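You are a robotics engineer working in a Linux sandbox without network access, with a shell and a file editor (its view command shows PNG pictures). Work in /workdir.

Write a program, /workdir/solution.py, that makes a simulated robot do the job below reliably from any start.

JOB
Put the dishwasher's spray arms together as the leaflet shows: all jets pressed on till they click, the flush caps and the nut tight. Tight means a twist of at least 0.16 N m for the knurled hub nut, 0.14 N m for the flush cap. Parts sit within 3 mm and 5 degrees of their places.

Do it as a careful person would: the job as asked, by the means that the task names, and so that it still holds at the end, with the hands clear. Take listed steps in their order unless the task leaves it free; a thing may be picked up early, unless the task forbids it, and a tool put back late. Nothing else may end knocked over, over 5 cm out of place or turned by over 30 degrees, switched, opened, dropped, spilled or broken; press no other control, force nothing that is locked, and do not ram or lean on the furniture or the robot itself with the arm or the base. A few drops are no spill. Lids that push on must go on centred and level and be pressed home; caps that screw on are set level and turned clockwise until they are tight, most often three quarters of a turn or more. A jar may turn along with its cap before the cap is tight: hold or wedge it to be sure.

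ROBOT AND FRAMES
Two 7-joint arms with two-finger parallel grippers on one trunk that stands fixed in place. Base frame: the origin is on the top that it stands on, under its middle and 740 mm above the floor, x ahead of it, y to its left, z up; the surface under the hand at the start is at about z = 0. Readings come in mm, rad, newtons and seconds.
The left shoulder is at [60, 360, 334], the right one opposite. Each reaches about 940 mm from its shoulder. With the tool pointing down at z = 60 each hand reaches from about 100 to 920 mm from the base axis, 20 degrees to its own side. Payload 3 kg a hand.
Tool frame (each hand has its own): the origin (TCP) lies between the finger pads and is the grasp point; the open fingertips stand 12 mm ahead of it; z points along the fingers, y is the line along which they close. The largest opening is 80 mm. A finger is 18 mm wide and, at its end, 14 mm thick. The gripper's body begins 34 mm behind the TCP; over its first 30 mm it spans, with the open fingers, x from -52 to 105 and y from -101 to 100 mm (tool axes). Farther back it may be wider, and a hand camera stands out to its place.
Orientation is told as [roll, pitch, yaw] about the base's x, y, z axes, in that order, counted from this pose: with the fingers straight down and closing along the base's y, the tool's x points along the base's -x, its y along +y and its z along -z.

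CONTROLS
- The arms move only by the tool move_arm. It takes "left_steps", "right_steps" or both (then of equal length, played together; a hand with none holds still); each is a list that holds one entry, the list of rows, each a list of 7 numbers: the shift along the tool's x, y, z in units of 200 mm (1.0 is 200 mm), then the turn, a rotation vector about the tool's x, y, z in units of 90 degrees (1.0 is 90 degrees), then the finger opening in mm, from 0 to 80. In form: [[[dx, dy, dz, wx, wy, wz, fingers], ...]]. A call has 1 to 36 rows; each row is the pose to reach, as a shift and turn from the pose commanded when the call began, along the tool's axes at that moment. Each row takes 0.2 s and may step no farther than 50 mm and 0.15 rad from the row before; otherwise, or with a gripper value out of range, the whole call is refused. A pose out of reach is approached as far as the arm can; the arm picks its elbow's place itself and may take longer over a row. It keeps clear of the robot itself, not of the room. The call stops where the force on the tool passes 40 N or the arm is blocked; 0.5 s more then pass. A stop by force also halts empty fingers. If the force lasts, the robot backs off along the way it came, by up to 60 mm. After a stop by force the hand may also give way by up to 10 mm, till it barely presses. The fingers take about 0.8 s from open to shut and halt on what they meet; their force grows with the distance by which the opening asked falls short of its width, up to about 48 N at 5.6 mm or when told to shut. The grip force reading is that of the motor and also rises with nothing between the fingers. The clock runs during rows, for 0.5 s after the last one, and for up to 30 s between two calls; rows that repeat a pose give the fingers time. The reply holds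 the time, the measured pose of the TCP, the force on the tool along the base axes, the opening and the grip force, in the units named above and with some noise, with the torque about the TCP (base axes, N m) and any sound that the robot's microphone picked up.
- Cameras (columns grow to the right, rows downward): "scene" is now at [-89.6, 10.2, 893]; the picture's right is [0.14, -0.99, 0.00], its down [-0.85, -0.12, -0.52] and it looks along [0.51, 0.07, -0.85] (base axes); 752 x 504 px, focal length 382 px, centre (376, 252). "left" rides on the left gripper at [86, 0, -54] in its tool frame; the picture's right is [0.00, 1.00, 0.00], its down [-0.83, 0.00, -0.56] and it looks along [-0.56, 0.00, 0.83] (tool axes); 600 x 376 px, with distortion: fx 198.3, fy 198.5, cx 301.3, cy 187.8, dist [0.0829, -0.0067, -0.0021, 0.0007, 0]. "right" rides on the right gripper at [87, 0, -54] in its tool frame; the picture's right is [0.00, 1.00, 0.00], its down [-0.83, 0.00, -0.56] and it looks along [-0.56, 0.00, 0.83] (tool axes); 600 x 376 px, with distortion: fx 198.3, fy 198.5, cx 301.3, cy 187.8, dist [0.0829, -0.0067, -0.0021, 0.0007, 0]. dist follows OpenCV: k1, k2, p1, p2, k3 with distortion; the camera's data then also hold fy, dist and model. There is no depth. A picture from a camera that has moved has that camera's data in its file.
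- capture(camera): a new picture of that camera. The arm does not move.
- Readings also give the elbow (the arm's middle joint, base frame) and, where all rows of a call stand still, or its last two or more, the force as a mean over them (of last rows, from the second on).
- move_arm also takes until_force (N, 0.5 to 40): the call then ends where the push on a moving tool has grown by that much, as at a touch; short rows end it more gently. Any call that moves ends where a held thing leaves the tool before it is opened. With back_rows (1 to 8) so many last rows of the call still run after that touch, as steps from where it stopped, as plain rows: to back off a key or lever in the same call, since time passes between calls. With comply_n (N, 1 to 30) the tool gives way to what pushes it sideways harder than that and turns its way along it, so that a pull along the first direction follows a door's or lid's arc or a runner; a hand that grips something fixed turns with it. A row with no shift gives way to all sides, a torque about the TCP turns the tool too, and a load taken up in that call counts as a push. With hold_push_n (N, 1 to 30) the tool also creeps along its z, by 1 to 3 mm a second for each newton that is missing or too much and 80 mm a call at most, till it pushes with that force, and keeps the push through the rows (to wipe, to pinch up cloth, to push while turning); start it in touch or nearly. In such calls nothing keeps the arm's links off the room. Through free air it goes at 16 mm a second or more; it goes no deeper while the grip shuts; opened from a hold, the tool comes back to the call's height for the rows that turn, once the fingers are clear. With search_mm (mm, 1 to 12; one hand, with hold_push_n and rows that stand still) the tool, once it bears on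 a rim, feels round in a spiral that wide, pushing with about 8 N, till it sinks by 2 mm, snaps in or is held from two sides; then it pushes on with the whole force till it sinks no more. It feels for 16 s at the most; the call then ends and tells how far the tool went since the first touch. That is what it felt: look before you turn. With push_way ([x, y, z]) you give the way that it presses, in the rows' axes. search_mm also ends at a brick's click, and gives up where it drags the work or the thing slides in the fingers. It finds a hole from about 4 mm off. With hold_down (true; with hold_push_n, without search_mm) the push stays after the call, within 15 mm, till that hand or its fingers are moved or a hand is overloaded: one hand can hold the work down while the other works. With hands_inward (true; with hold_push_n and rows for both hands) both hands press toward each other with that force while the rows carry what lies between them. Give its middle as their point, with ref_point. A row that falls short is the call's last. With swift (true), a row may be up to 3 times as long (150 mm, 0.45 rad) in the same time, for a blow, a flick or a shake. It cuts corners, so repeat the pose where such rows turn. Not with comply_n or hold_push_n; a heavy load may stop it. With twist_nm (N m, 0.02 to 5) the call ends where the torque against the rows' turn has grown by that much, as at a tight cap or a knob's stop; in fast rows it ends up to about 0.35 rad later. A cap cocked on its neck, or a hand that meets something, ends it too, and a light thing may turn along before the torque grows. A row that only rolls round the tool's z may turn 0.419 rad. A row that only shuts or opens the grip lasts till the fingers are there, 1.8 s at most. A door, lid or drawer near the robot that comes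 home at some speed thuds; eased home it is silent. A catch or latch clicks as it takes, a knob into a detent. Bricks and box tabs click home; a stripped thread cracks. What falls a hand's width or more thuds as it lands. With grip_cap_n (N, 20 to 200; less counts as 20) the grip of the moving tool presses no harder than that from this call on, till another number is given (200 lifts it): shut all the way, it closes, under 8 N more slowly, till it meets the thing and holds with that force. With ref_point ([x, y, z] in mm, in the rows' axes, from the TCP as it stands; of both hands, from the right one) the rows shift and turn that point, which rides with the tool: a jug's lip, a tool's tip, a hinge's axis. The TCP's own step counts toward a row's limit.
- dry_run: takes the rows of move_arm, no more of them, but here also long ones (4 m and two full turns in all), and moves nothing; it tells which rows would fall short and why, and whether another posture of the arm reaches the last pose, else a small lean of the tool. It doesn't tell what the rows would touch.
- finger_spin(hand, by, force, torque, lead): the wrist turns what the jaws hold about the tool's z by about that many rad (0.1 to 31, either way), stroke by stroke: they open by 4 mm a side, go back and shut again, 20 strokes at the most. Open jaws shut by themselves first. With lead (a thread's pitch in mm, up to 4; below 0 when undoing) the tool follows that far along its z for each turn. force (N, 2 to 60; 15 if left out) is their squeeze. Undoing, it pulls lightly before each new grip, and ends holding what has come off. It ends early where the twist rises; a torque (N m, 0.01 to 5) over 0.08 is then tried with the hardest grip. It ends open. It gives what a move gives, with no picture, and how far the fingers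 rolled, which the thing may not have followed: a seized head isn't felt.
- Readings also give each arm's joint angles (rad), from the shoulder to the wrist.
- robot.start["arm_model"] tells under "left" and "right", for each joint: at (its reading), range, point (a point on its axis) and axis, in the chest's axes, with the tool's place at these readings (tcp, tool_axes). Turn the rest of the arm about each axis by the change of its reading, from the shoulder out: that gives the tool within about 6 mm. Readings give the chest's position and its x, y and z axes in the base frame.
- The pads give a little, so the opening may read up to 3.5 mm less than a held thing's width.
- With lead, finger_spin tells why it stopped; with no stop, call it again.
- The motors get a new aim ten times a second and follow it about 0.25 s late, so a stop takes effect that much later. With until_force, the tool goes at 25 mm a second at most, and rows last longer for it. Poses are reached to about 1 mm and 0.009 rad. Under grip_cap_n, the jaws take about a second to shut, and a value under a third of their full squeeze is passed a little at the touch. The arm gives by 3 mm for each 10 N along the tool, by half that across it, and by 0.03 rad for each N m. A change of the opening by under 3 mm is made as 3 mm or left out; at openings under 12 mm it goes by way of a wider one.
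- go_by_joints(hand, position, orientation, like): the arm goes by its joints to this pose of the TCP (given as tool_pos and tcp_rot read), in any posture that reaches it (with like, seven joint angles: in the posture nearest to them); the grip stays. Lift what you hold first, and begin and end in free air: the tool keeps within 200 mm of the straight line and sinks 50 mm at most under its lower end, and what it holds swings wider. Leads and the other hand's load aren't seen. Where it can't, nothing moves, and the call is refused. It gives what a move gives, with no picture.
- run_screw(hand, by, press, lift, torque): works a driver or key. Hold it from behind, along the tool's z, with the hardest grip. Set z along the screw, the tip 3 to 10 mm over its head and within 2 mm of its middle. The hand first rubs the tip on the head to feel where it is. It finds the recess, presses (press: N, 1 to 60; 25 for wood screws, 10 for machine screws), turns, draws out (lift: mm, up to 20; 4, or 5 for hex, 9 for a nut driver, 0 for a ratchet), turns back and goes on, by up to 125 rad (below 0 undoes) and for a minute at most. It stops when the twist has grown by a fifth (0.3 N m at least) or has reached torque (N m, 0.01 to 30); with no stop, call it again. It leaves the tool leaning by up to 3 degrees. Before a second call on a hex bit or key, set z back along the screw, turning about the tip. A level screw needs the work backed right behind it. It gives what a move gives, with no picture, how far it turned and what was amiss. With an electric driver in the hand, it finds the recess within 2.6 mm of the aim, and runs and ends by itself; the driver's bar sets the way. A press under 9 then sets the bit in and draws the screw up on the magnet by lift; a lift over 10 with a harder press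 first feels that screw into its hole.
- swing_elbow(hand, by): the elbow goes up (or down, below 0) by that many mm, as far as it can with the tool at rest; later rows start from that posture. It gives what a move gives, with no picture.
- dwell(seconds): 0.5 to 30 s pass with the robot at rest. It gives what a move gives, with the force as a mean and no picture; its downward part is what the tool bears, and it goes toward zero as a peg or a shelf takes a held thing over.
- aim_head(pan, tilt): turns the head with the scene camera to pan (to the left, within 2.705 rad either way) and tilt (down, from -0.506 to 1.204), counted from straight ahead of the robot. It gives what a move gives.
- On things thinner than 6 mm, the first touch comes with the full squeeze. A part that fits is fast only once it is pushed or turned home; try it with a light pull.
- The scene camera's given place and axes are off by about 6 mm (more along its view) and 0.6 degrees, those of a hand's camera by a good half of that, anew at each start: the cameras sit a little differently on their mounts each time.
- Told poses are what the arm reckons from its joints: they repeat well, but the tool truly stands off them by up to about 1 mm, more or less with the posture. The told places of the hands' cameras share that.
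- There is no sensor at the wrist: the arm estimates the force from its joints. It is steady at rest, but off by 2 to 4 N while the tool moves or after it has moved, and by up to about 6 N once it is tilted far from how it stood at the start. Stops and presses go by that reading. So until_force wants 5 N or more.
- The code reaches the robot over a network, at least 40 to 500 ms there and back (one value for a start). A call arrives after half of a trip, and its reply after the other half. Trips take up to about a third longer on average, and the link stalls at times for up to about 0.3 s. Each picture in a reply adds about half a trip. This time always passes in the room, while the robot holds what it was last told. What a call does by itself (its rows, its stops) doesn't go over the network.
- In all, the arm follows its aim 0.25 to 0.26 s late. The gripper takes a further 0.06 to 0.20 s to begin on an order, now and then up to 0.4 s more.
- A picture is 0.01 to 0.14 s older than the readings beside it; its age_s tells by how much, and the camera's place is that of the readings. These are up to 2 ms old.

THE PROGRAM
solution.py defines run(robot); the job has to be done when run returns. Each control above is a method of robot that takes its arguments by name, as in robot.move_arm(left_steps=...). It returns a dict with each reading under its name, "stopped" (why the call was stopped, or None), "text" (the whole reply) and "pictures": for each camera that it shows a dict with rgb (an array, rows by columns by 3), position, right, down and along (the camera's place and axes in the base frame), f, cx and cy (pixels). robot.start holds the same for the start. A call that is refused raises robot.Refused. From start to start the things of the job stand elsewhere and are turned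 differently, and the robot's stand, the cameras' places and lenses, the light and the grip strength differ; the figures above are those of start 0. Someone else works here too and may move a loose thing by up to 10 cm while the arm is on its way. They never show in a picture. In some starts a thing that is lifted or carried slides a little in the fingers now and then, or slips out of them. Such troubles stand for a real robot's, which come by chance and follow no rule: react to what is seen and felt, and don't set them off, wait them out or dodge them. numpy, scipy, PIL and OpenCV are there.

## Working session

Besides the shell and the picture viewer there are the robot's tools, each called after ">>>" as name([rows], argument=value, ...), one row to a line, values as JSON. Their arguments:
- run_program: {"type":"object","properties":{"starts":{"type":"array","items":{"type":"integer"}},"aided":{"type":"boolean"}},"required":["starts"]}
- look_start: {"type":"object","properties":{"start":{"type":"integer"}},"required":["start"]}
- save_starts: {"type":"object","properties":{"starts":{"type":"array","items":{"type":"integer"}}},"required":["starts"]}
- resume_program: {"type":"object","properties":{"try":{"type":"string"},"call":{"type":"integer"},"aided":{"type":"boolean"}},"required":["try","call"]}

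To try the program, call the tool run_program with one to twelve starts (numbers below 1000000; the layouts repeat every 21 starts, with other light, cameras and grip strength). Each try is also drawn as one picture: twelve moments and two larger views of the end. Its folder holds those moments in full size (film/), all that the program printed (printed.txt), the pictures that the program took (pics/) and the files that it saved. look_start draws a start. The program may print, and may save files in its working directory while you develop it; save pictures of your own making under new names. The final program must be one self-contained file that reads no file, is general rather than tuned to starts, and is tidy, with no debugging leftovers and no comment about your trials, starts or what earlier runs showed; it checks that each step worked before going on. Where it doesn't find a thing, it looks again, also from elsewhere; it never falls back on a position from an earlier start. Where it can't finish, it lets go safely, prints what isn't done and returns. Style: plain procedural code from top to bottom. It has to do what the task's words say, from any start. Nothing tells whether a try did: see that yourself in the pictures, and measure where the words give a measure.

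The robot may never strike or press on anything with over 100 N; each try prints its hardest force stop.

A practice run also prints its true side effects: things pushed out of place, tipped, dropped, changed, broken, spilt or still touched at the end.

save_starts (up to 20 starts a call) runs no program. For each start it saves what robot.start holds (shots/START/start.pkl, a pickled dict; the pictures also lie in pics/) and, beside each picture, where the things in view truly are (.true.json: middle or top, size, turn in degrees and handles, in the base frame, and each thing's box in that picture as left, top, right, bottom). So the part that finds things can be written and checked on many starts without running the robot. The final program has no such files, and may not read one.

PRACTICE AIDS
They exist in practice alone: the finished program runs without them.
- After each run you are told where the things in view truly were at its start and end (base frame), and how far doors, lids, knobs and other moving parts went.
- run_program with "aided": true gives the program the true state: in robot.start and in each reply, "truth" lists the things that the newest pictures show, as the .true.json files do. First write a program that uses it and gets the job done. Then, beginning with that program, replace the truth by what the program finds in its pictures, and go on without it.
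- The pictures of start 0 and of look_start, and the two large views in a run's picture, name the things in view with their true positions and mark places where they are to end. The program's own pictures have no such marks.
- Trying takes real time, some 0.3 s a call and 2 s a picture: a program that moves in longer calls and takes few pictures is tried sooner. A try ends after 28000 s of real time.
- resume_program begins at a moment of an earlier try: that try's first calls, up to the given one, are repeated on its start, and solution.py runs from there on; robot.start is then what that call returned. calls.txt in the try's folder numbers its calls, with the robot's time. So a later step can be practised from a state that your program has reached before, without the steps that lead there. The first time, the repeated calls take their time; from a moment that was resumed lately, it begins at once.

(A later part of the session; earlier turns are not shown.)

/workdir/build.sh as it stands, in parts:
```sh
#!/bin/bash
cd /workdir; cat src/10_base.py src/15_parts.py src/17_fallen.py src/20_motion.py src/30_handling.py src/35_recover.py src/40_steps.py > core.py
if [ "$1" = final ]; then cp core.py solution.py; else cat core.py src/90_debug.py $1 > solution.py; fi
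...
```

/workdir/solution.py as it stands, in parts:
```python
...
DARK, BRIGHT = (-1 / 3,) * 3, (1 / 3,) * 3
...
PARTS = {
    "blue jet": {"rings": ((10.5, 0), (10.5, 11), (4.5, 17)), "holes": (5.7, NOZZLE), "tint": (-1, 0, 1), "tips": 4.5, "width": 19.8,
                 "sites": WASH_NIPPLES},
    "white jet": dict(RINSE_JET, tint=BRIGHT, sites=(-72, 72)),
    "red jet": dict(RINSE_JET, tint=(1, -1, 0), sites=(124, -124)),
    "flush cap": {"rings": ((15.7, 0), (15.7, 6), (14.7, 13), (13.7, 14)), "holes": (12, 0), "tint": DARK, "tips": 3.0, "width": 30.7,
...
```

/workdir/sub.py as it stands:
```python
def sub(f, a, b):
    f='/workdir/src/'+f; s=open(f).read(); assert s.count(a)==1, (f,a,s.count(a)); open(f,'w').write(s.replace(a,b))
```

```bash
cd /workdir && sed -n 420,760p solution.py
```

```text
    for pic, spot in sightings:
        ray = spot[:3] + height * UP - pic["at"]
        slope, weight = ray[:2] / ray[2], 150 / np.linalg.norm(ray)
        terms.append(weight * np.c_[np.eye(2), -slope])
        sides.append(weight * (spot[:2] - slope * spot[2]))
    terms, sides = np.concatenate(terms), np.concatenate(sides)
    foot = np.linalg.lstsq(terms, sides, rcond=None)[0]
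    return foot, np.abs(terms @ foot - sides).max()


# ---------------------------------------------------------------- finding parts that lie any way up

def lumpiness(pic, kind, centre, z, half):
    """How much each place on the plane at z looks like a lone lump of that kind's size and tint; NaN where it is not seen well."""
    radius, step = np.hypot(*size_of(kind) * [1, 0.3]), 1.5
    rgb, seen, places = top_view(pic, centre, z, half, step)
    image = cv2.GaussianBlur(tinted(rgb, kind), (0, 0), 0.6)
    slope = np.gradient(image, axis=0) + 1j * np.gradient(image, axis=1)
    bend = (slope / (np.abs(slope) + 0.06)) ** 2
    curved = []
    for inner, outer in ((radius - 9, radius + 1), (radius + 5, radius + 12)):
        edges, real, imag = (ring_mean(layer, step, inner, outer) for layer in (np.abs(bend), bend.real, bend.imag))
        curved.append(np.sqrt(np.maximum(edges - np.hypot(real, imag), 0)))
    face, around = ([ring_mean(image, step, radius + inner, radius + outer, k) for k in range(8)] for inner, outer in ((-6, -2), (2, 7)))
    score = curved[0] - 0.7 * curved[1] + 0.6 * np.tanh(np.sort(face, 0)[2] - np.median(around, 0))
    return np.where(seen & (np.linalg.norm(places - pic["at"], axis=-1) < 1.8 * (pic["at"][2] - z)), score, np.nan), places


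def lumps(pics, kind, centre, half, heights):
    """The places at those heights where the pictures agree on such a lump, with their scores, best first."""
    found = []
    for z in heights:
        scores, places = zip(*(lumpiness(pic, kind, centre, z, half) for pic in pics))
        score = np.nansum(scores, 0) / (np.isfinite(scores).sum(0) + 0.3)
        found += peaks(score.astype(np.float32), places[0], 0.1, 8)
    found.sort(key=lambda lump: -lump[1])
    return [(place, score) for k, (place, score) in enumerate(found) if all(apart(place, better) > 12 for better, _ in found[:k])]


def edges_along(pic, tint, kind, middles, axes):
    """For each pose, how much of its outline has an edge just inside it, right on it, and just outside it."""
    rays, flat = spokes(middles - pic["at"], 32), circle(1, 32)
    reach = np.min(extent(kind, np.sum(rays * axes[:, None], -1))[:, None] / np.maximum(flat @ flat.T, 0.01), -1)
    profile = [sample(pic, tint, middles[:, None] + rays * (reach + beyond)[..., None]) for beyond in (-2.1, -0.7, 0.7, 2.1)]
    return np.tanh(np.abs(np.nan_to_num(np.diff(profile, axis=0))) / 0.15).mean(-1)


def likeness(pic, tint, light, kind, middles, axes):
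    """How well each pose explains a picture: by sharp edges along the outline, and a dark hole in a plain face at the near end."""
    radius, height = size_of(kind)
    ahead = normalised(middles - pic["at"])
    score = [-0.35, 1, -0.35] @ edges_along(pic, tint, kind, middles, axes)
    for end, hole in zip((-1, 1), PARTS[kind]["holes"]):
        radii = np.arange(abs(hole - 1.3), radius - 2.5 if end > 0 and "jet" not in kind else hole + 2, 2.6)
        profile = sample(pic, light, (middles + end * height / 2 * axes)[:, None] + radii[:, None, None, None] * spokes(axes, 12))
        steps = np.tanh(np.nan_to_num(np.diff(profile, axis=0)) / 0.3)
        face = min(hole, 6) / 10 * (steps[0].mean(-1) - 0.4) + 0.4 * np.sum(0.15 - np.abs(steps[1:]).mean(-1), 0)
        score += np.clip(-2 * end * np.sum(ahead * axes, 1), 0, 1) * face
    return score


def floor_under(places):
    """The height of the table under each place, or that of the wash arm's bar."""
    s, t = (abs((places - state["arm"]) @ unit(state["arm"][2] + turn)) for turn in (0, np.pi / 2))
    return BAR_TOP * ((s < 228) & (t < 14))


def fit_pose(pics, kind, guess):
    """The middle of a part near the guess and its axis from foot to top, or None if the pictures show no such part."""
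    def poses(p):
        return p[:3].T, np.stack([np.sin(p[4]) * np.cos(p[3]), np.sin(p[4]) * np.sin(p[3]), np.cos(p[4])], -1)

    def cost(p):
        middles, axes = poses(p)
        sunk = floor_under(middles) - (middles[:, 2] - extent(kind, -axes[:, 2]))
        return 0.1 * np.maximum(sunk - 1.5, 0) - np.mean([likeness(*view, kind, middles, axes) for view in views], 0)

    sign = -1 if kind == "hub seal" else 1
    views = [(pic, *(cv2.GaussianBlur(image, (0, 0), 0.7) for image in (tinted(pic["rgb"], kind), sign * np.log(pic["rgb"].max(2) + 8))))
             for pic in pics]
    bounds = [*zip(guess - [6, 6, 11], guess + [6, 6, 10]), (-np.pi, np.pi), (0, np.pi)]
    fit = differential_evolution(cost, bounds, strategy="rand1bin", maxiter=100, popsize=40, tol=0.003, mutation=(0.3, 0.8),
                                 recombination=0.9, seed=0, polish=False, updating="deferred", vectorized=True)
    middle, axis = poses(fit.x)
    outlined = np.mean([edges_along(pic, tint, kind, middle[None], axis[None])[1] for pic, tint, _ in views])
    body = np.concatenate([colours(pic, middle + circle(0.6 * size_of(kind)[0], 12)) for pic in pics])
    bottom = middle[2] - extent(kind, -axis[2])
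    faint = 0.33 if kind == "white jet" and bottom < 7 else 0.49
    if outlined < (faint if PARTS[kind]["tint"] == BRIGHT else 0.7) or fit.fun > -0.28 or bottom > 30 or len(body) < 12:
        return None
    if PARTS[kind]["tint"] == DARK and np.median(body) > 0.5 * np.median(pics[0]["rgb"][:200]):
        return None
    if abs(axis[2]) > 0.9:
        axis = np.sign(axis[2]) * UP
    hue = max(COLOURED, key=lambda name: np.median(tinted(body, name)))
    if (hue == kind and not greyish(body)) if kind in COLOURED else greyish(body):
        return middle, axis * (np.sign(axis[2]) if size_of(kind)[1] < 6 else 1)
    return None


def spot_rinse_arm(pic, centre):
    """The middle of the rinse arm's row of nipples and the way it runs, at any tilt; None unless all four bores are seen."""
    spots = [spot for spot in dark_spots(pic, centre, 45, 200, BORE) if not is_fitted(spot, pic)][:20]
    rays = [spot - pic["at"] for spot in sorted(spots, key=lambda spot: spot[0])]
    least, pose = 0.4, None
    for four in itertools.combinations([np.cross(np.eye(3), normalised(ray)) for ray in rays], 4):
        terms = np.concatenate([np.kron([1, s / 100], across) for across, s in zip(four, RINSE_NIPPLES)])
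        fit = np.linalg.svd(terms)[2][-1]
        fit *= np.copysign(100 / np.linalg.norm(fit[3:]), -fit[2])
        miss = np.abs(terms @ fit).max()
        if miss < least and 18 < pic["at"][2] + fit[2] < 80 and abs(fit[5]) < 45:
            least, pose = miss, (pic["at"] + fit[:3], fit[3:] / 100)
    return pose


# ---------------------------------------------------------------- moving

def tool(hand):
    """The hand's measured place and its angles (yaw, pitch, roll)."""
    reply = state["reply"]
    return np.array(reply[hand + "_tool_pos"]), angles_of(Rotation.from_euler("xyz", reply[hand + "_tcp_rot"]))


def opening(hand):
    return state["reply"][hand + "_gripper_width"]


def joint_axes(hand):
    """The axes of the arm's joints as it stands, and how far the TCP moves for each rad of each joint."""
    model = state["model"][hand]
    points, axes = np.array(model["point"] + [model["tcp"]]), np.array(model["axis"])
    for k, change in enumerate(np.subtract(state["reply"][hand + "_joint angles"], model["at"])):
        turn = Rotation.from_rotvec(change * axes[k])
        points[k:], axes[k:] = points[k] + turn.apply(points[k:] - points[k]), turn.apply(axes[k:])
    return axes, np.cross(axes, points[-1] - points[:-1])


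def lean(hand, place, roll=0.0, least=0.0):
    """The least pitch that keeps the wrist so far from the shoulder that the elbow stays short of its stop."""
    for pitch in np.arange(least, 0.6, 0.02):
        back = -attitude(0, pitch, roll)[:, 2]
        wrist = place + WRIST * back - SHOULDER[hand]
        if np.hypot(wrist @ back, np.linalg.norm(np.cross(wrist, back)) - WRIST_LINK) > FOLDED:
            break
    return pitch


def upright(hand, place, yaw=0.0):
    """The angles in which the hand travels over a place."""
    load = state[hand]["load"]
    return np.array([yaw, max(lean(hand, place), load["tilt"][1] if load else 0.0), 0.0])


def send(robot, rows, **options):
    """Plays, for each hand named, rows of (shift, turn) in its tool's axes at the opening last asked for."""
    steps = {hand + "_steps": [[np.r_[np.divide(shift, 200), np.divide(turn, np.pi / 2), state[hand]["width"]].tolist()
                                for shift, turn in rows[hand]]] for hand in rows}
    state["reply"] = robot.move_arm(**steps, **options)
    for hand in rows:
        load = state[hand]["load"]
        if load and opening(hand) < 0.6 * load["width"]:
            state[hand]["load"], state["last seen"][load["kind"]] = None, tool(hand)[0]
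            state["astray"].add(load["kind"])
            raise Setback(f"the {load['kind']} slipped out of the fingers")
    return state["reply"]


def fingers(robot, hand, width, **options):
    state[hand]["width"] = width
    send(robot, {hand: [(LEVEL, LEVEL)]}, **options)


def sink(robot, depths):
    """Moves each hand named straight down by its depth, in one row."""
    return send(robot, {hand: [(attitude(*tool(hand)[1]).T @ (-depth * UP), LEVEL)] for hand, depth in depths.items()})


def twist(robot, hand, angle, lead=0.0, **options):
    """Turns the tool clockwise about its own axis while it follows a thread of that lead."""
    count = int(abs(angle) / 0.41) + 1
    turns = [angle * k / count * UP for k in range(1, count + 1)]
    return send(robot, {hand: [(turn * lead / (2 * np.pi), turn) for turn in turns]}, **options)


def glide(robot, hand, stops, stride, **options):
    """Moves in straight lines through poses (place, angles), in rows no longer than the stride."""
    poses = [tool(hand)]
    for place, angles in stops:
        start, turned = poses[-1]
        count = int(max(np.linalg.norm(place - start) / stride, np.abs(angles - turned).sum() / 0.14)) + 1
        poses += [(start + (place - start) * k / count, turned + (angles - turned) * k / count) for k in range(1, count + 1)]
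    for first in range(1, len(poses), 34):
        here, axes = tool(hand)[0], attitude(*tool(hand)[1])
        rows = [(axes.T @ (p - here), Rotation.from_matrix(axes.T @ attitude(*a)).as_rotvec()) for p, a in poses[first:first + 34]]
        if send(robot, {hand: rows}, **options)["stopped"]:
            break


def go(robot, hand, place, angles, by_way_of=()):
    glide(robot, hand, [*by_way_of, (place, angles)], 42.0)
    if not state["reply"]["stopped"] and 6 < np.linalg.norm(tool(hand)[0] - place) and tool(hand)[0][2] > TRAVEL - 20:
        glide(robot, hand, [(place, angles)], 20.0)
    if state["reply"]["stopped"] or np.linalg.norm(tool(hand)[0] - place) > 6:
        raise Setback(f"the {hand} hand did not get to {np.round(place)}: {state['reply']['stopped'] or 'out of reach'}")


def lift(robot, hand):
    """Rises to the travel height, and turns no more than it must till the fingers are clear."""
    place, (yaw, pitch, roll) = tool(hand)
    if place[2] < TRAVEL - 20:
        clear, top = at_height(place, max(place[2] + 15, 55)), at_height(place, TRAVEL)
        go(robot, hand, top, upright(hand, top), [(clear, np.array([yaw, max(pitch, lean(hand, clear)), roll]))])


def untwist(robot, hand, most):
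    """Goes back to the plain posture, high over the table, if the upper arm is rolled by more than that or the wrist is flipped."""
    joints = state["reply"][hand + "_joint angles"]
    if abs(joints[2]) > most or abs(joints[4]) > 1.9:
        place = at_height(tool(hand)[0], HIGH)
        angles = upright(hand, place)
        glide(robot, hand, [(place, angles)], 42.0)
        plain = [wrap(joints[0] + joints[2]), joints[1] * np.cos(joints[2]), 0, joints[3], 0, 0.6, joints[6] + joints[4]]
        try:
            state["reply"] = robot.go_by_joints(hand=hand, position=place.tolist(), orientation=[0.0, float(angles[1]), 0.0],
                                                like=list(map(float, plain)))
        except robot.Refused:
            state["reply"] = robot.swing_elbow(hand=hand, by=300)


def travel(robot, hand, place, yaw=0.0):
    """Goes to a place at or over the travel height, with the elbow up."""
    lift(robot, hand)
    angles = upright(hand, place, yaw)
    if np.linalg.norm(tool(hand)[0] - place) > 3 or np.abs(tool(hand)[1] - angles).max() > 0.03:
        untwist(robot, hand, 1.3)
        if abs(state["reply"][hand + "_joint angles"][2]) > 0.8:
            state["reply"] = robot.swing_elbow(hand=hand, by=300)
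        start, turned = tool(hand)
        shares = np.linspace(0, 1, int(apart(start, place) / 120) + 2)[1:-1]
        way = [(start + (place - start) * share, turned[0] + (yaw - turned[0]) * share) for share in shares]
        go(robot, hand, place, angles, [(point, upright(hand, point, turn)) for point, turn in way])


def park(robot, hand):
    travel(robot, hand, np.array([385, (state["arm"][1] + state["table y"]) / 2 + 470 * SIDE[hand], HIGH]))
    untwist(robot, hand, 0.6)


def settle(robot, hand, place, angles):
    """Corrects what the joints' friction has left over of a move to this pose."""
    for _ in range(4):
        if apart(tool(hand)[0], place) < 0.35 and abs(tool(hand)[0][2] - place[2]) < 1.0:
            break
        go(robot, hand, place, angles)


def lower(robot, hand, place, angles, slack=1.5, stride=4.5):
    """Lowers the tool gently toward a pose and tells how far above it the tool came to rest.

    A touch more than slack above the pose is tried again more slowly, since the force reading can mislead.
    """
    while True:
        before = tool(hand)[0][2]
        glide(robot, hand, [(place, angles)], stride, until_force=7)
        short = tool(hand)[0][2] - place[2]
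        if short < slack or before - tool(hand)[0][2] < 1.0:
            return short
        stride = 2.0


def look(robot, hand):
    """A new picture of the hand's camera, taken once the arm has come to rest."""
    state["reply"] = robot.dwell(seconds=0.5)
    (place, angles), (joints, levers) = tool(hand), joint_axes(hand)
    pic = dict(camera(robot.capture(camera=hand)["pictures"][hand]), tcp=place, joints=joints, levers=levers)
    pic = remounted(pic, state[hand]["mount"])
    pic["at"] -= state[hand]["rise"] * UP
    hide_gripper(pic, place, attitude(*angles), opening(hand))
    return pic


# ---------------------------------------------------------------- the wash arm

def wash_marks():
    """The dark bores that the wash arm shows by now, as (distance along it, height, radius)."""
    nipples = [(s, BAR_TOP + 17, NOZZLE) if ("blue jet", s) in state["on"] else (s, NIPPLE_TOP, BORE) for s in WASH_NIPPLES]
    return nipples + [(s, NECK_TOP, 7.9) for s in NECKS if ("flush cap", s) not in state["on"]]


def survey_table(robot):
    """Takes the wash arm's rough pose from the head camera, with the hands out of its view."""
    for hand in HANDS:
        if not state[hand]["holds arm"]:
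            park(robot, hand)
    state["arm"] = spot_wash_arm(camera(robot.capture(camera="scene")["pictures"]["scene"]))


def locate_arm(robot, hand, s, stretch=0.015):
    """Looks at the wash arm from over the place s along it. Returns the picture and the bores seen, by their place."""
    misses = 0
    for _ in range(7):
        over = along_arm(state["arm"], s * (misses != 1), TRAVEL + 50 * (misses == 1))
        travel(robot, hand, over)
        pic = look(robot, hand)
        found = match_row(pic, wash_marks(), state["arm"], 115, stretch)
        if found:
            state["arm"] = found[0]
            if misses != 1 and apart(along_arm(state["arm"], s), over) < 8:
                return pic, {mark[0]: bore for mark, bore in found[1]}
        misses = 0 if found else misses + 1
        if misses == 2:
            survey_table(robot)
    raise Setback("the wash arm is not to be seen")


def confirm_arm(robot, hand):
    """Makes sure by a picture from where the hand is that the wash arm has not been moved."""
    pic = look(robot, hand)
    marks = [(along_arm(state["arm"], s), z, radius) for s, z, radius in wash_marks()]
    marks += [(along_arm(state["arm"] - CROSSWISE, s), RINSE_TOP + 17, NOZZLE) for kind, s in state["on"] if kind == "white jet"]
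    if not any(find_bores(pic, place, z, 3, radius) for place, z, radius in marks):
        raise Setback("the wash arm is no longer where it was seen")


def calibrate(robot, hand):
    """Finds the errors of the camera's mount and of the joints' readings, by looking at the wash arm's bores from several sides."""
    park(robot, OTHER[hand])
    state[hand].update(mount=np.zeros(13), rise=0.0, width=32)
    locate_arm(robot, hand, 110 * SIDE[hand], stretch=0.15)
    target, pics = along_arm(state["arm"], 110 * SIDE[hand], 26), []
    for angles in ((0, 0, 0), (-1.3, 0, 0), (0, 0, -0.43), (0, 0.52, 0), (0, 0, 0.43), (1.3, 0, 0), (0, -0.35, 0)):
        go(robot, hand, target - attitude(*angles) @ [-9, 0, 88], np.array(angles, float))
        pics.append(look(robot, hand))
    mount, arm = np.zeros(13), state["arm"]
    for stretch in (0.15, 0.03):
        views = []
        for pic in pics:
            found = match_row(remounted(pic, mount), wash_marks(), arm, 30, stretch)
            if found:
                marks, bores = zip(*found[1])
                views.append((pic, marks, project(remounted(pic, mount), bores)))
```

```bash
cd /workdir && sed -n 760,1100p solution.py
```

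```text
                views.append((pic, marks, project(remounted(pic, mount), bores)))
        if len(views) < 6:
            raise Setback("too few views show the wash arm")
        mount, arm, rise, misfit = solve_mount(views, arm)
    if misfit > 0.7:
        raise Setback("the views of the wash arm do not agree")
    state[hand].update(mount=mount, rise=rise)
    state["arm"] = arm


def hold_arm(robot, hand):
    """Grips the wash arm by its end, so that it cannot turn, and eases that end off the table."""
    s = 208 * SIDE[hand]
    state[hand]["width"] = 56
    locate_arm(robot, hand, s)
    angles = np.array([state["arm"][2] - np.pi * (s > 0), 0, 0])
    go(robot, hand, along_arm(state["arm"], s, TRAVEL - 15), angles)
    for z in (52, TIP + 3):
        if lower(robot, hand, along_arm(state["arm"], s, z), angles) > 3:
            raise Setback("something is in the way beside the wash arm")
        settle(robot, hand, along_arm(state["arm"], s, z), angles)
    fingers(robot, hand, 0, grip_cap_n=200)
    state[hand]["holds arm"] = True
    if not 35 < opening(hand) < 43:
        raise Setback("the grip missed the wash arm")
    sink(robot, {hand: -0.8})


# ---------------------------------------------------------------- fetching and placing

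def reaches(hand, place):
    return NEAREST < apart(place, SHOULDER[hand]) < FARTHEST


def site(kind, s):
    """The place over the table where a part belongs."""
    return along_arm(state["arm"] - CROSSWISE * (kind in ("white jet", "red jet")), s)


def on_site(kind, place, within):
    return any(apart(place, site(kind, s)) < within for s in PARTS[kind]["sites"])


def lies_low(kind, foot):
    """Whether a foot is at the height of the table or of a tray."""
    return -4 < foot[2] < (7.5 if "jet" in kind else 15.5)


def viewpoints():
    return [(x, state["table y"] + y) for y in (-480, -340, -170, 0, 170, 340, 500) for x in (290, 400, 530)]


def hand_for(place, hand):
    """That hand, unless the place is out of its reach or far on the other side."""
    across = -SIDE[hand] * np.array([place[1] - state["arm"][1], place[1]])
    return hand if np.all(across < (200, 265)) and reaches(hand, place) else OTHER[hand]


def look_down(robot, hand, kind, place, yaw=0.0):
    """A picture from over a place, with the fingers opened for that kind of part."""
    park(robot, OTHER[hand])
    state[hand]["width"] = 2 * size_of(kind)[0] + 8
    travel(robot, hand, np.array(place, float), yaw)
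    return look(robot, hand)


def search(robot, hand, kind):
    """Looks for an upright loose part, first where its kind was last seen and then all over the table.

    Returns the hand that found it, if possible the given one, and two sightings of it.
    """
    last = state["last seen"][kind]
    for x, y in [(np.clip(last[0], 290, 530), last[1])] + sorted(viewpoints(), key=lambda at: apart(at, last) + 200 * (at[0] < 300)):
        finder = hand_for((x, y), hand)
        first = look_down(robot, finder, kind, (x, y, 130))
        spots = [spot for spot in sight(first, kind, np.array([x + 30, y, 4.0]), (140, 130))
                 if reaches(finder, spot) and not is_fitted(spot[:3] + size_of(kind)[1] * UP, first)]
        if not spots:
            continue
        second = look_down(robot, finder, kind, (x, y + np.copysign(60, state["arm"][1] - y), 130))
        for spot in sorted(spots, key=lambda spot: apart(spot, (x, y))):
            for again in sight(second, kind, spot[:3], 10, spot[3:]):
                foot, miss = triangulate(kind, [(first, spot), (second, again)])
                if miss < 1.5 and lies_low(kind, foot) and not on_site(kind, foot, 20):
                    state["last seen"][kind] = foot
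                    return finder, [(first, spot), (second, again)]
    state["astray"].add(kind)
    raise Setback(f"no loose {kind} is to be seen")


def look_closer(robot, hand, kind, sightings, foot):
    """Adds a sighting of the part from where the hand is now; returns its foot, on the support nearest in height."""
    pic = look(robot, hand)
    spots = [spot for spot in sight(pic, kind, foot, 8, sightings[-1][1][3:], known=True) if apart(spot, foot) < 8]
    if spots:
        sightings.append((pic, spots[0]))
        foot, miss = triangulate(kind, sightings)
    if not spots or miss > 2.0:
        raise Setback(f"the {kind} is no longer where it was seen")
    z, height = foot[2] - 0.7, size_of(kind)[1]
    z = next((support for support in SUPPORTS if abs(support - z) <= 2), z)
    steepest, spot = sightings[2]
    return to_height(steepest, spot[:3] + height * UP, z + height) - height * UP


def grasp(robot, hand, kind, foot, place, angles, narrowest=0.7, taller=0.0, widths=None):
    """Lowers the open fingers beside the part toward that pose and shuts them. Tells whether they hold it and nothing else.

    They may shut to the share narrowest of its usual width, but stay hardly wider, since a tray's rim adds little to it.
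    widths gives other limits; taller is what a tilt adds to its height.
    """
    (radius, height), usual = size_of(kind), PARTS[kind]["width"]
    least, most = widths or (narrowest * usual, usual + 1.2)
    if lower(robot, hand, place, angles, stride=3.0) > 1.5:
        sink(robot, {hand: -0.7})
    if tool(hand)[0][2] - TIP > foot[2] + max(0.6 * height, 2.5) + 0.65 * taller:
        return False
    fingers(robot, hand, 0, grip_cap_n=20 if height < 6 else 200)
    if opening(hand) < 2:
        raise Setback(f"the fingers shut on no {kind}")
    if not least < opening(hand) < most:
        fingers(robot, hand, 2 * radius + 8)
        return False
    gap = foot - tool(hand)[0]
    state[hand]["load"] = {"kind": kind, "width": opening(hand), "offset": np.array([gap @ unit(angles[0]), 0, gap[2]]),
                           "tilt": swivelled(angles, -angles[0]), "home": (free_spot(185), 0.0)}
    return True


def meets_rinse_arm(place, angles):
    """Whether the gripper's body would come down on the rinse arm that sits on the hub."""
    tops = np.array([along_arm(state["arm"] - CROSSWISE, s, 60) for s in range(-135, 136, 15)])
    x, y, z = ((tops - place) @ attitude(*angles)).T
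    return ("rinse arm", 0) in state["on"] and bool(np.any((z < -32) & (-62 < x) & (x < 115) & (abs(y) < 110)))


def heading_of(axis):
    return wrap(np.arctan2(axis[1], axis[0]), np.pi) if abs(axis[2]) < 1 else 0.0


def grip_anyhow(robot, hand, kind, middle, axis):
    """Grips a part from above, turning, shifting or leaning the hand till the fingers find room."""
    foot, away = middle - extent(kind, -axis[2]) * UP, np.copysign(1, middle[1] - state["arm"][1])
    ways = [(wrap(heading_of(axis) + turn + 0.2 * away, np.pi) - 0.2 * away, 0) for turn in (0, np.pi / 2, np.pi / 4, -np.pi / 4)]
    if meets_rinse_arm(foot + TIP * UP, LEVEL):
        ways += [(-away * np.pi / 2, 0), (away * np.pi / 2, -away * SLANT)]
    tips = foot + PARTS[kind]["tips"] * UP
    grips = [(tips + aside * unit(yaw) - TIP * attitude(roll=roll)[:, 2], np.array([yaw, lean(hand, foot + TIP * UP, roll), roll]))
             for aside in (0, -5, 5) for yaw, roll in ways]
    park(robot, OTHER[hand])
    if apart(tool(hand)[0], middle) > 70:
        travel(robot, hand, at_height(middle, TRAVEL))
    for place, angles in sorted(grips, key=lambda grip: meets_rinse_arm(*grip)):
        above = at_height(place, middle[2] + extent(kind, axis[2]) + TIP + 6)
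        state[hand]["width"] = 2 * extent(kind, axis @ attitude(*angles)[:, 1]) + 8
        go(robot, hand, at_height(tool(hand)[0], 100), tool(hand)[1])
        go(robot, hand, at_height(place, 100), angles)
        if lower(robot, hand, above, angles) < 3:
            settle(robot, hand, above, angles)
            if grasp(robot, hand, kind, foot, place, angles, 0.35, 2 * (middle[2] - foot[2]) - size_of(kind)[1]):
                return
    raise Setback(f"the fingers find no room beside the {kind}")


def pick(robot, hand, kind, sightings):
    """Grips the sighted part from above; in some other way if it is hemmed in or was missed at this place before."""
    foot, height = triangulate(kind, sightings)[0], size_of(kind)[1]
    travel(robot, hand, at_height(foot, 95))
    foot = look_closer(robot, hand, kind, sightings, foot)
    if (apart(foot, state.pop("missed", LEVEL)) < 8 and kind != "rinse arm") or meets_rinse_arm(foot + TIP * UP, LEVEL):
        grip_anyhow(robot, hand, kind, foot + height / 2 * UP, UP)
        return
    state["missed"], above = foot, foot + (height + TIP + 8) * UP
    angles = np.array([wrap(sightings[2][1][3], np.pi), lean(hand, above), 0])
    if lower(robot, hand, above, angles) > 2:
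        raise Setback(f"something is in the way over the {kind}")
    settle(robot, hand, above, angles)
    if kind != "rinse arm":
        foot = look_closer(robot, hand, kind, sightings, foot)
    held = grasp(robot, hand, kind, foot, foot + (PARTS[kind]["tips"] + TIP) * UP, angles)
    if not held and 2 < foot[2] < TRAY_RIM:
        held = grasp(robot, hand, kind, foot, at_height(foot, TRAY_RIM + 0.7 + TIP), angles)
    if not held:
        raise Setback(f"the grip missed the {kind}")
    del state["missed"]
    if "jet" not in kind:
        state[hand]["load"]["home"] = foot, angles[0]


def let_go(robot, hand):
    """Opens the fingers a little and lifts the hand off."""
    state[hand].update({"load": None, "holds arm": False})
    if state[hand]["width"] < opening(hand) - 5:
        fingers(robot, hand, min(80, opening(hand) + 8))
    lift(robot, hand)


def set_down(robot, hand, foot, yaw=0.0):
    """Sets the held part down at that place."""
    load = state[hand]["load"]
    place, angles = foot - load["offset"], swivelled(load["tilt"], yaw)
    travel(robot, hand, at_height(place, TRAVEL), yaw)
    lower(robot, hand, place + 10 * UP, angles)
    lower(robot, hand, place - 1.5 * UP, angles, slack=5, stride=2.0)
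    state["last seen"][load["kind"]] = foot
    let_go(robot, hand)


def before_arm(s):
    """A place on the table between the robot and the wash arm."""
    return along_arm(state["arm"], s) - [130, 0, 0]


def free_spot(out=140):
    """Such a place that both hands reach, clear of the hub."""
    return before_arm(out if state["arm"][1] < -30 else -out)


def take(robot, hand, kind):
    """Grips a loose part, if possible with that hand, and tells with which. One that has gone astray is recovered first."""
    found = (recover_rinse_arm if kind == "rinse arm" else recover)(robot, hand, kind) if kind in state["astray"] else None
    try:
        finder, sightings = search(robot, hand, kind)
        pick(robot, finder, kind, sightings)
    except Setback:
        if found is None:
            raise
        finder = hand_for(found, hand)
        grip_anyhow(robot, finder, kind, found, UP)
    state["astray"].discard(kind)
    return finder


def fetch(robot, hand, kind):
    """Gets a part into that hand. One that is gripped off its middle, or by the other hand, goes by way of the table."""
    for _ in range(3):
        finder = take(robot, hand, kind)
        if finder == hand and abs(state[hand]["load"]["offset"][0]) < 3:
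            return
        set_down(robot, finder, free_spot())
    raise Setback(f"the {hand} hand gets no good grip on the {kind}")


def check_load(pic, hand):
    """Makes sure by the picture that the part has not slid in the fingers.

    They centre it sideways, so a sideways offset in the picture is the camera's: it goes into the mount and into the aim.
    """
    load, (place, angles) = state[hand]["load"], tool(hand)
    kind, height = load["kind"], size_of(load["kind"])[1]
    mark = [-72, 0, RINSE_HEIGHT] if kind == "rinse arm" else height * UP
    mark = place + attitude(*angles) @ attitude(*load["tilt"]).T @ (load["offset"] + mark)
    if kind == "rinse arm" or "jet" in kind:
        seen = find_bores(pic, mark, mark[2], 10, BORE if kind == "rinse arm" else NOZZLE)
        if seen and apart(seen[0], mark + [0.7, 0, 0]) > 4.5:
            raise Setback(f"the {kind} has slid in the fingers")
    else:
        foot, share, _ = fit_ring(pic, kind, mark - height * UP)
        seen = [foot] if share > 0.15 else []
    if seen and kind != "rinse arm" and apart(seen[0], mark) < 3.5:
        load["offset"][1] = 0.6 * (seen[0] - mark)[1]
        state[hand]["mount"][0] -= load["offset"][1]


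def slip_on(robot, hand, seat, entry, yaw=0.0):
    """Lowers the held part over the pin whose top is at the height entry, down to its seat.

    The seal is oval in the grip and may stick once it is on the pin; it slides on when it is let go.
    """
    load = state[hand]["load"]
    play = entry - 3 - seat[2] if load["kind"] == "hub seal" else 2.0
    place, angles = seat - load["offset"], swivelled(load["tilt"], yaw)
    above = place + (entry + 2.5 - seat[2]) * UP
    if lower(robot, hand, above, angles) < 2.5:
        settle(robot, hand, above, angles)
    confirm_arm(robot, hand)
    if lower(robot, hand, place, angles, slack=2.0, stride=2.0) > play:
        send(robot, {hand: [(LEVEL, LEVEL)] * 2}, hold_push_n=8, search_mm=3, push_way=(attitude(*angles).T @ -UP).tolist())
        if lower(robot, hand, at_height(tool(hand)[0], place[2]), angles, slack=2.0, stride=2.0) > max(play, (entry - seat[2]) / 3):
            state["astray"].add(load["kind"])
            raise Setback(f"the {load['kind']} does not go on")


def feel_top(robot, hand, top, width):
    """Touches a part from above with the fingertips that far apart; tells how much higher than top it is."""
    state[hand]["width"] = width
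    travel(robot, hand, at_height(top, TRAVEL))
    lower(robot, hand, top + (TIP + 6) * UP, LEVEL)
    return lower(robot, hand, top + (TIP - 4) * UP, LEVEL, slack=5, stride=1.5) - 4


def press(robot, hand, shares):
    """Presses down harder and harder till it snaps; each hand named travels its share. Tells whether it snapped."""
    depth, snapped = 0.0, False
    while not snapped and depth < 18 and state["reply"][hand + "_wrist_force"][2] < 34:
        step = 1.5 if depth else 4.0
        reply = sink(robot, {name: step * share for name, share in shares.items()})
        depth, snapped = depth + step, "snap" in str(reply.get("heard"))
        if reply["stopped"]:
            return snapped
    sink(robot, {name: -depth * share for name, share in shares.items()})
    return snapped


# ---------------------------------------------------------------- parts that have fallen

def is_fitted(place, pic=None):
    """Whether a place belongs to a part already put on; given a picture, whether it lies behind one in that picture."""
    fitted = [at_height(site(kind, s), 29 if kind in ("blue jet", "flush cap") else 57) for kind, s in state["on"]]
    if pic:
        return any(apart(place, to_height(pic, middle, place[2])) < 16 for middle in fitted)
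    return any(apart(place, middle) < 8 and place[2] < middle[2] + 7 for middle in fitted)


def examine(robot, hand, kind, spot):
    """Looks at a spot from three sides. Returns the poses (middle, axis) of the loose parts of that kind near it."""
    pics = [look_down(robot, hand, kind, at_height(spot, 100), yaw) for yaw in (1.3, 0.0, -1.3)]
    guesses = [place for place, _ in lumps(pics, kind, spot, 42, range(4, 44, 4)) if not is_fitted(place)]
    poses = [fit_pose(pics, kind, guess) for guess in guesses[:3]]
    return [pose for pose in poses if pose and not is_fitted(pose[0])]


def stands(kind, middle, axis):
    """Whether a part is upright, and where it can be picked up as usual or where it belongs."""
    return axis[2] == 1 and (lies_low(kind, middle - size_of(kind)[1] / 2 * UP) or on_site(kind, middle, 5))


def turn_over(robot, hand, kind, middle, axis):
    """Grips a part with the hand tipped one way and sets it down with the hand tipped the other way, so that its top comes up.

    One whose top points down too far for that is only laid on its side.
    """
    yaw, tilt = heading_of(axis), np.arccos(axis[2])
    turn = tilt if tilt < 1.9 else tilt - np.pi / 2
    first, last = (-0.55, min(0.88, turn - 0.55)) if axis[0] <= 0 else (0.88, max(-0.55, 0.88 - turn))
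    start, end = (swivelled((0, pitch, 0), yaw) for pitch in (first, last))
    place = middle - 7 * attitude(*start)[:, 2]
    place[2] = max(place[2], TIP + 3.6)
    above = at_height(place, 45)
    state[hand]["width"] = 2 * size_of(kind)[0] + 8
    go(robot, hand, above, start, [(at_height(place, 100), start)])
```

```bash
cd /workdir && sed -n 1100,1420p solution.py
```

```text
    go(robot, hand, above, start, [(at_height(place, 100), start)])
    settle(robot, hand, above, start)
    if not grasp(robot, hand, kind, place - TIP * UP, place, start):
        raise Setback(f"the grip missed the fallen {kind}")
    grip = attitude(*start).T @ (middle - tool(hand)[0])
    place = at_height(middle, extent(kind, -np.cos(tilt - abs(last - first))) - 1) - attitude(*end) @ grip
    go(robot, hand, at_height(place, 40), end, [(above, start)])
    lower(robot, hand, at_height(place, max(place[2], TIP + 3)), end, slack=4, stride=2.0)
    let_go(robot, hand)


def stand_up(robot, hand, kind, middle, axis):
    """Stands a fallen part upright on the free spot, by as many new grips as that takes. Returns its middle if it is seen."""
    spot = free_spot()
    for _ in range(12):
        if apart(middle, spot) > 25 or abs(heading_of(axis)) > 0.4 or hand != "left" or axis[2] == 1:
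            grip_anyhow(robot, hand, kind, middle, axis)
            set_down(robot, hand, spot, wrap(tool(hand)[1][0] - heading_of(axis), np.pi) * (abs(axis[2]) < 1))
        else:
            turn_over(robot, hand, kind, middle, axis)
        hand, state["last seen"][kind] = "left", spot
        poses = examine(robot, hand, kind, spot)
        if not poses:
            return None
        middle, axis = min(poses, key=lambda pose: apart(pose[0], spot))
        if stands(kind, middle, axis):
            return middle
    raise Setback(f"the {kind} does not come to stand upright")


def recover(robot, hand, kind):
    """Looks all over the table till each loose part of that kind is accounted for, and stands up one that has fallen.

    Returns the middle of one that stands, if there is any.
    """
    leads = []
    for x, y in viewpoints():
        pic = look_down(robot, hand_for((x, y), hand), kind, (x, y, 130))
        leads += [(score - apart(spot, state["last seen"][kind]) / 2500, spot)
                  for spot, score in lumps([pic], kind, (x + 20, y), 150, [12]) if not is_fitted(spot, pic)]
    missing = sum((kind, s) not in state["on"] for s in PARTS[kind]["sites"])
    visited, standing = [], []
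    for _, spot in sorted(leads, key=lambda lead: -lead[0]):
        finder = hand_for(spot, hand)
        on_table = spot[0] < 640 and -500 < spot[1] - state["table y"] < 620
        if not on_table or not reaches(finder, spot) or any(apart(spot, other) < 25 for other in visited + standing):
            continue
        visited.append(spot)
        poses = examine(robot, finder, kind, spot)
        standing += [middle for middle, axis in poses
                     if stands(kind, middle, axis) and all(apart(middle, other) > 10 for other in standing)]
        fallen = [pose for pose in poses if not stands(kind, *pose)]
        if len(standing) >= missing or len(visited) > missing + 14:
            break
        if fallen:
            return stand_up(robot, finder, kind, *fallen[0])
    return min(standing, key=lambda middle: apart(middle, state["last seen"][kind]), default=None)


def find_rinse_arm(robot, hand, kind):
    """Looks where the rinse arm was last seen and along the way it is carried, till two views agree on its middle and its direction."""
    last = at_height(state["last seen"][kind], TRAVEL)
    places = [last + [0, y, 0] for y in (0, -40, 40)] + [at_height(state["arm"], TRAVEL) + [0, y, 0] for y in range(40, -400, -60)]
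    for over, yaw in itertools.product(sorted(places, key=lambda place: apart(place, last)), (1.3, -1.3)):
        pose = spot_rinse_arm(look_down(robot, hand, kind, over, yaw), over)
        again = pose and spot_rinse_arm(look_down(robot, hand, kind, over + 15 * UP, yaw), over)
        if again and np.linalg.norm(again[0] - pose[0]) < 5:
            return pose
    return None, None


def recover_rinse_arm(robot, hand, kind):
    """Takes a rinse arm that lies askew by its bar, and lays it on the free table beside the wash arm."""
    middle, way = find_rinse_arm(robot, hand, kind)
    if middle is None:
        return
    state["last seen"][kind] = middle
    for width, s in itertools.product((48, 30), np.copysign(1, way[2]) * np.array([60, 100, -60, -100])):
        tips, state[hand]["width"] = middle + s * way - 19 * UP, width
        angles = np.array([heading_of(way), lean(hand, tips + 50 * UP), 0])
        go(robot, hand, at_height(tips, 130), angles, [(at_height(tool(hand)[0], 130), tool(hand)[1])])
        if grasp(robot, hand, kind, tips - 2 * UP, tips + TIP * UP, angles, widths=(18, 25)):
            turned = np.copysign(np.pi / 2, s)
            go(robot, hand, at_height(before_arm(-10), HIGH), np.array([turned, 0, 0]), [(at_height(tips, HIGH), angles)])
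            set_down(robot, hand, before_arm(abs(s) - 70) + 4.5 * UP, turned)
            state["last seen"][kind] = before_arm(-70)
            break


# ---------------------------------------------------------------- the steps of the leaflet

def see_jet(pic, kind, s, seat):
    """Notes and tells whether the picture shows a jet standing on the nipple at s."""
    state["on"].discard((kind, s))
    if any(abs(spot[0] - seat[0]) < 3 and abs(spot[1] - seat[1]) < 8 for spot in sight(pic, kind, seat + 0.5 * UP, 6)):
        state["on"].add((kind, s))
    return (kind, s) in state["on"]


def press_jet_home(robot, kind, s, seat, shares):
    """Presses a jet onto its nipple: in the grip if it is held, and else or thereafter with the shut fingertips."""
    top, snapped = seat + size_of(kind)[1] * UP, False
    if state["left"]["load"]:
        slip_on(robot, "left", seat + UP, seat[2] + 7.5)
        state["on"].add((kind, s))
        snapped = press(robot, "left", shares)
        let_go(robot, "left")
    if not snapped:
        if abs(feel_top(robot, "left", top, 0)) > 3.5:
            raise Setback("no jet is felt on the nipple")
        snapped = press(robot, "left", shares) or tool("left")[0][2] - TIP < top[2] + 0.4
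        lift(robot, "left")
    if not snapped:
        raise Setback("the jet has not clicked")


def fit_blue_jet(robot, s):
    kind = "blue jet"
    pic, bores = locate_arm(robot, "left", s)
    if not see_jet(pic, kind, s, along_arm(state["arm"], s, BAR_TOP)):
        fetch(robot, "left", kind)
        pic, bores = locate_arm(robot, "left", s)
        check_load(pic, "left")
    seat = at_height(bores[s], BAR_TOP) if state["left"]["load"] and s in bores else along_arm(state["arm"], s, BAR_TOP)
    press_jet_home(robot, kind, s, seat, {"left": 1.0})
    pic, _ = locate_arm(robot, "left", s)
    if not see_jet(pic, kind, s, along_arm(state["arm"], s, BAR_TOP)):
        raise Setback("the jet is not seen on its nipple")


def put_on(robot, hand, kind, s, rest, entry):
    """Puts a part loosely on the neck or the hub at s, where its foot is to rest at that height."""
    height = size_of(kind)[1]
    if (kind, s) not in state["on"] and apart(state["last seen"][kind], along_arm(state["arm"], s)) > 15:
        fetch(robot, hand, kind)
        pic, bores = locate_arm(robot, hand, s)
        check_load(pic, hand)
        seat = at_height(bores.get(s, along_arm(state["arm"], s)), rest + 1.0 * (height < 6))
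        slip_on(robot, hand, seat, entry, yaw=(state["arm"][2] - np.pi / 2) * (kind == "rinse arm"))
        let_go(robot, hand)
    state["on"].add((kind, s))
    pic, _ = locate_arm(robot, hand, s)
    beside = kind == "rinse arm" and not find_bores(pic, site("white jet", -72), RINSE_TOP + 7.5, 8, BORE)
    excess = -rest if beside else feel_top(robot, hand, along_arm(state["arm"], s, rest + height), 22)
    if abs(excess) > 1.8:
        state["on"].discard((kind, s))
        state["astray"].add(kind)
        state["last seen"][kind] = along_arm(state["arm"], s) - [30, 0, 0]
        raise Setback("it is not in its place")
    lift(robot, hand)


def twist_tight(robot, hand, rest):
    """Turns on in small steps till the twist, over its reading at rest, shows the thread's end. Tells whether it did."""
    most = 0.0
    for _ in range(16):
        most = max(most, twist(robot, hand, 0.07)[hand + "_torque"][2] - rest)
        if most > 0.48:
            break
    return most > 0.35


def tighten(robot, hand, kind, s, seat, lead, turns):
    """Screws a part down to its seat, stroke by stroke, while the other hand holds the wash arm."""
    part, height, stroke = PARTS[kind], size_of(kind)[1], 3.4
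    park(robot, hand)
    hold_arm(robot, OTHER[hand])
    state[hand]["width"] = part["width"] + 11
    locate_arm(robot, hand, s)
    place, wound = along_arm(state["arm"], s, seat + 6 + TIP), np.array([2.9 if hand == "right" else 0.5, 0, 0])
    if lower(robot, hand, place, LEVEL) > 2:
        raise Setback("the fingers cannot get down beside it")
    settle(robot, hand, place, LEVEL)
    turned, resists, tight = 0.0, False, False
    while not tight:
        if turned > 2 * np.pi * (turns + 1.5):
            raise Setback("it turns without getting tight")
        twist(robot, hand, tool(hand)[1][0] - wound[0])
        settle(robot, hand, place, wound)
        rest = state["reply"][hand + "_torque"][2]
        fingers(robot, hand, 0, grip_cap_n=200)
        if abs(opening(hand) - part["width"]) > 2.5:
            raise Setback("the grip missed it")
        if resists:
            tight, resists = twist_tight(robot, hand, rest), False
        else:
            resists = bool(twist(robot, hand, stroke, lead, twist_nm=0.4)["stopped"])
        turned += wound[0] - tool(hand)[1][0]
        fingers(robot, hand, part["width"] + 11)
    twist(robot, hand, tool(hand)[1][0])
    lift(robot, hand)
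    let_go(robot, OTHER[hand])
    excess = feel_top(robot, hand, at_height(place, seat + height), 22)
    if excess > 1.5:
        raise Setback(f"it is stuck {excess:.1f} mm over its seat")
    lift(robot, hand)


def look_at_nipple(robot, kind, s):
    """Looks at the rinse arm's nipple at s from over it. Returns the picture and the rinse arm's pose."""
    locate_arm(robot, "left", 0)
    rinse = state["arm"] - CROSSWISE
    travel(robot, "left", along_arm(rinse, s, TRAVEL + 15))
    pic = look(robot, "left")
    capped = see_jet(pic, kind, s, along_arm(rinse, s, RINSE_TOP))
    nipple = along_arm(rinse, s, RINSE_TOP + (17 if capped else 7.5))
    bores = find_bores(pic, nipple, nipple[2], 8, NOZZLE if capped else BORE)
    if not bores:
        raise Setback("the nipple is not where it should be")
    rinse[2] += (bores[0] - nipple) @ unit(rinse[2] + np.pi / 2) / s
    return pic, rinse


def slanted(place, end):
    """The right hand's pose at that place when it leans out of the left one's way, at the rinse arm's near or far end."""
    pitch, roll = (0.2, SLANT) if end > 0 else (-0.16, 0.0)
    return place, np.array([0, lean("right", place, roll, pitch), roll])


def fit_rinse_jet(robot, kind, s):
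    """The rinse arm rocks on its hub, so the right hand backs its other end while the left one presses."""
    park(robot, "right")
    pic, rinse = look_at_nipple(robot, kind, s)
    if (kind, s) not in state["on"]:
        fetch(robot, "left", kind)
        park(robot, "right")
        pic, rinse = look_at_nipple(robot, kind, s)
        check_load(pic, "left")
    far = -124 * np.sign(s)
    touch = along_arm(rinse, far + 2 * np.sign(far), RINSE_TOP + (17 if ("red jet", far) in state["on"] else 7.5))
    angles = slanted(touch + 45 * UP, far)[1]
    backing = touch - attitude(*angles) @ [0, -FINGER * (far > 0), TIP]
    away, state["right"]["width"] = backing + [0, -250, 50], 0
    travel(robot, "right", away)
    try:
        go(robot, "right", backing + 25 * UP, angles, [slanted(backing + [0, -170, 50], far)])
        if lower(robot, "right", backing, angles) > 3:
            raise Setback("the right hand cannot get down on the rinse arm")
        press_jet_home(robot, kind, s, along_arm(rinse, s, RINSE_TOP), {"left": 1.0, "right": abs(s) / 126})
    finally:
        way = [slanted(at_height(tool("right")[0], backing[2] + 35), far), slanted(away + [0, 80, 0], far)]
        go(robot, "right", away, upright("right", away), way)
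    look_at_nipple(robot, kind, s)
    if (kind, s) not in state["on"]:
        raise Setback("the jet is not seen on its nipple")


# ---------------------------------------------------------------- the job

def withdraw(robot, hand):
    """Parks a hand; it keeps a part that it carries."""
    if not state[hand]["load"]:
        let_go(robot, hand)
    park(robot, hand)


def unload(robot, hand):
    load = state[hand]["load"]
    if load:
        set_down(robot, hand, *load["home"])
        park(robot, hand)


def tidy_up(robot):
    """Gets both hands clear and sets down what they carry. Each is tried twice, since one arm can block the other."""
    for action, hand in itertools.product((withdraw, withdraw, unload, unload), HANDS):
        try:
            action(robot, hand)
        except (Setback, robot.Refused) as trouble:
            print(f"while clearing the hands: {trouble}")


def attempt(robot, name, step, *details):
    """Does a step, starting it afresh after each setback; after three, any part may have fallen. Tells whether it got done."""
    for setbacks in range(10):
        if setbacks >= 3:
            state["astray"].update(PARTS)
        try:
            step(robot, *details)
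            state["astray"].clear()
            return True
        except (Setback, robot.Refused) as trouble:
            print(f"{name}: {trouble}")
            tidy_up(robot)
    return False


def plan():
    """The steps in the leaflet's order, as (name, function, its arguments)."""
    steps = [(f"calibrate the {hand} camera", calibrate, hand) for hand in ("right", "left")]
    steps += [(f"press on the blue jet at {s} mm", fit_blue_jet, s) for s in WASH_NIPPLES]
    for hand, s in zip(("right", "left"), NECKS):
        steps += [(f"put on the {hand} flush cap", put_on, hand, "flush cap", s, 24.0, NECK_TOP),
                  (f"tighten the {hand} flush cap", tighten, hand, "flush cap", s, BAR_TOP, 2.0, 2.0)]
    stack = ("hub seal", 28.0, SPINDLE_TOP), ("rinse arm", 32.0, SPINDLE_TOP), ("washer", 48.0, SPINDLE_TOP), ("hub nut", 60.0, STUD_TOP)
    steps += [(f"put on the {kind}", put_on, "right", kind, 0, rest, entry) for kind, rest, entry in stack]
    steps += [("tighten the hub nut", tighten, "right", "hub nut", 0, 52.0, 1.25, 6.4)]
    steps += [(f"press on the {kind} at {s} mm", fit_rinse_jet, kind, s) for kind in ("white jet", "red jet") for s in PARTS[kind]["sites"]]
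    return steps


def begin(robot):
    arm = spot_wash_arm(camera(robot.start["pictures"]["scene"]))
    state.update({"reply": robot.start, "model": robot.start["arm_model"], "arm": arm, "table y": arm[1], "on": set(), "astray": set(),
                  "last seen": {kind: (400, arm[1] + (340 if "jet" in kind else -340)) for kind in PARTS}})
    for hand in HANDS:
        state[hand] = {"width": 80, "mount": np.zeros(13), "rise": 0.0, "load": None, "holds arm": False}


def run(robot):
    begin(robot)
    steps = plan()
    while steps and attempt(robot, *steps[0]):
        steps.pop(0)
    tidy_up(robot)
    print("Not done: " + "; ".join(step[0] for step in steps) if steps else "The spray arms are assembled.")
```

```bash
cd /workdir && python - <<'E'
from sub import sub
sub('17_fallen.py', '''    faint = 0.33 if kind == "white jet" and bottom < 7 else 0.49
    if outlined < (faint if PARTS[kind]["tint"] == BRIGHT else 0.7) or fit.fun > -0.28 or bottom > 30 or len(body) < 12:
''', '''    faint = kind == "white jet" and bottom < 7
    least_outlined, least_score = (0.33, 0.23) if faint else (0.49 if PARTS[kind]["tint"] == BRIGHT else 0.7, 0.28)
    if outlined < least_outlined or -fit.fun < least_score or bottom > 30 or len(body) < 12:
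''')
E
./build.sh final && awk 'length>140' solution.py | wc -l; cp solution.py final_v48.py; rm -rf src_v48; cp -r src src_v48; grep -n "truth\|open(\|dbg" solution.py
```

```text
1416 solution.py
0
```

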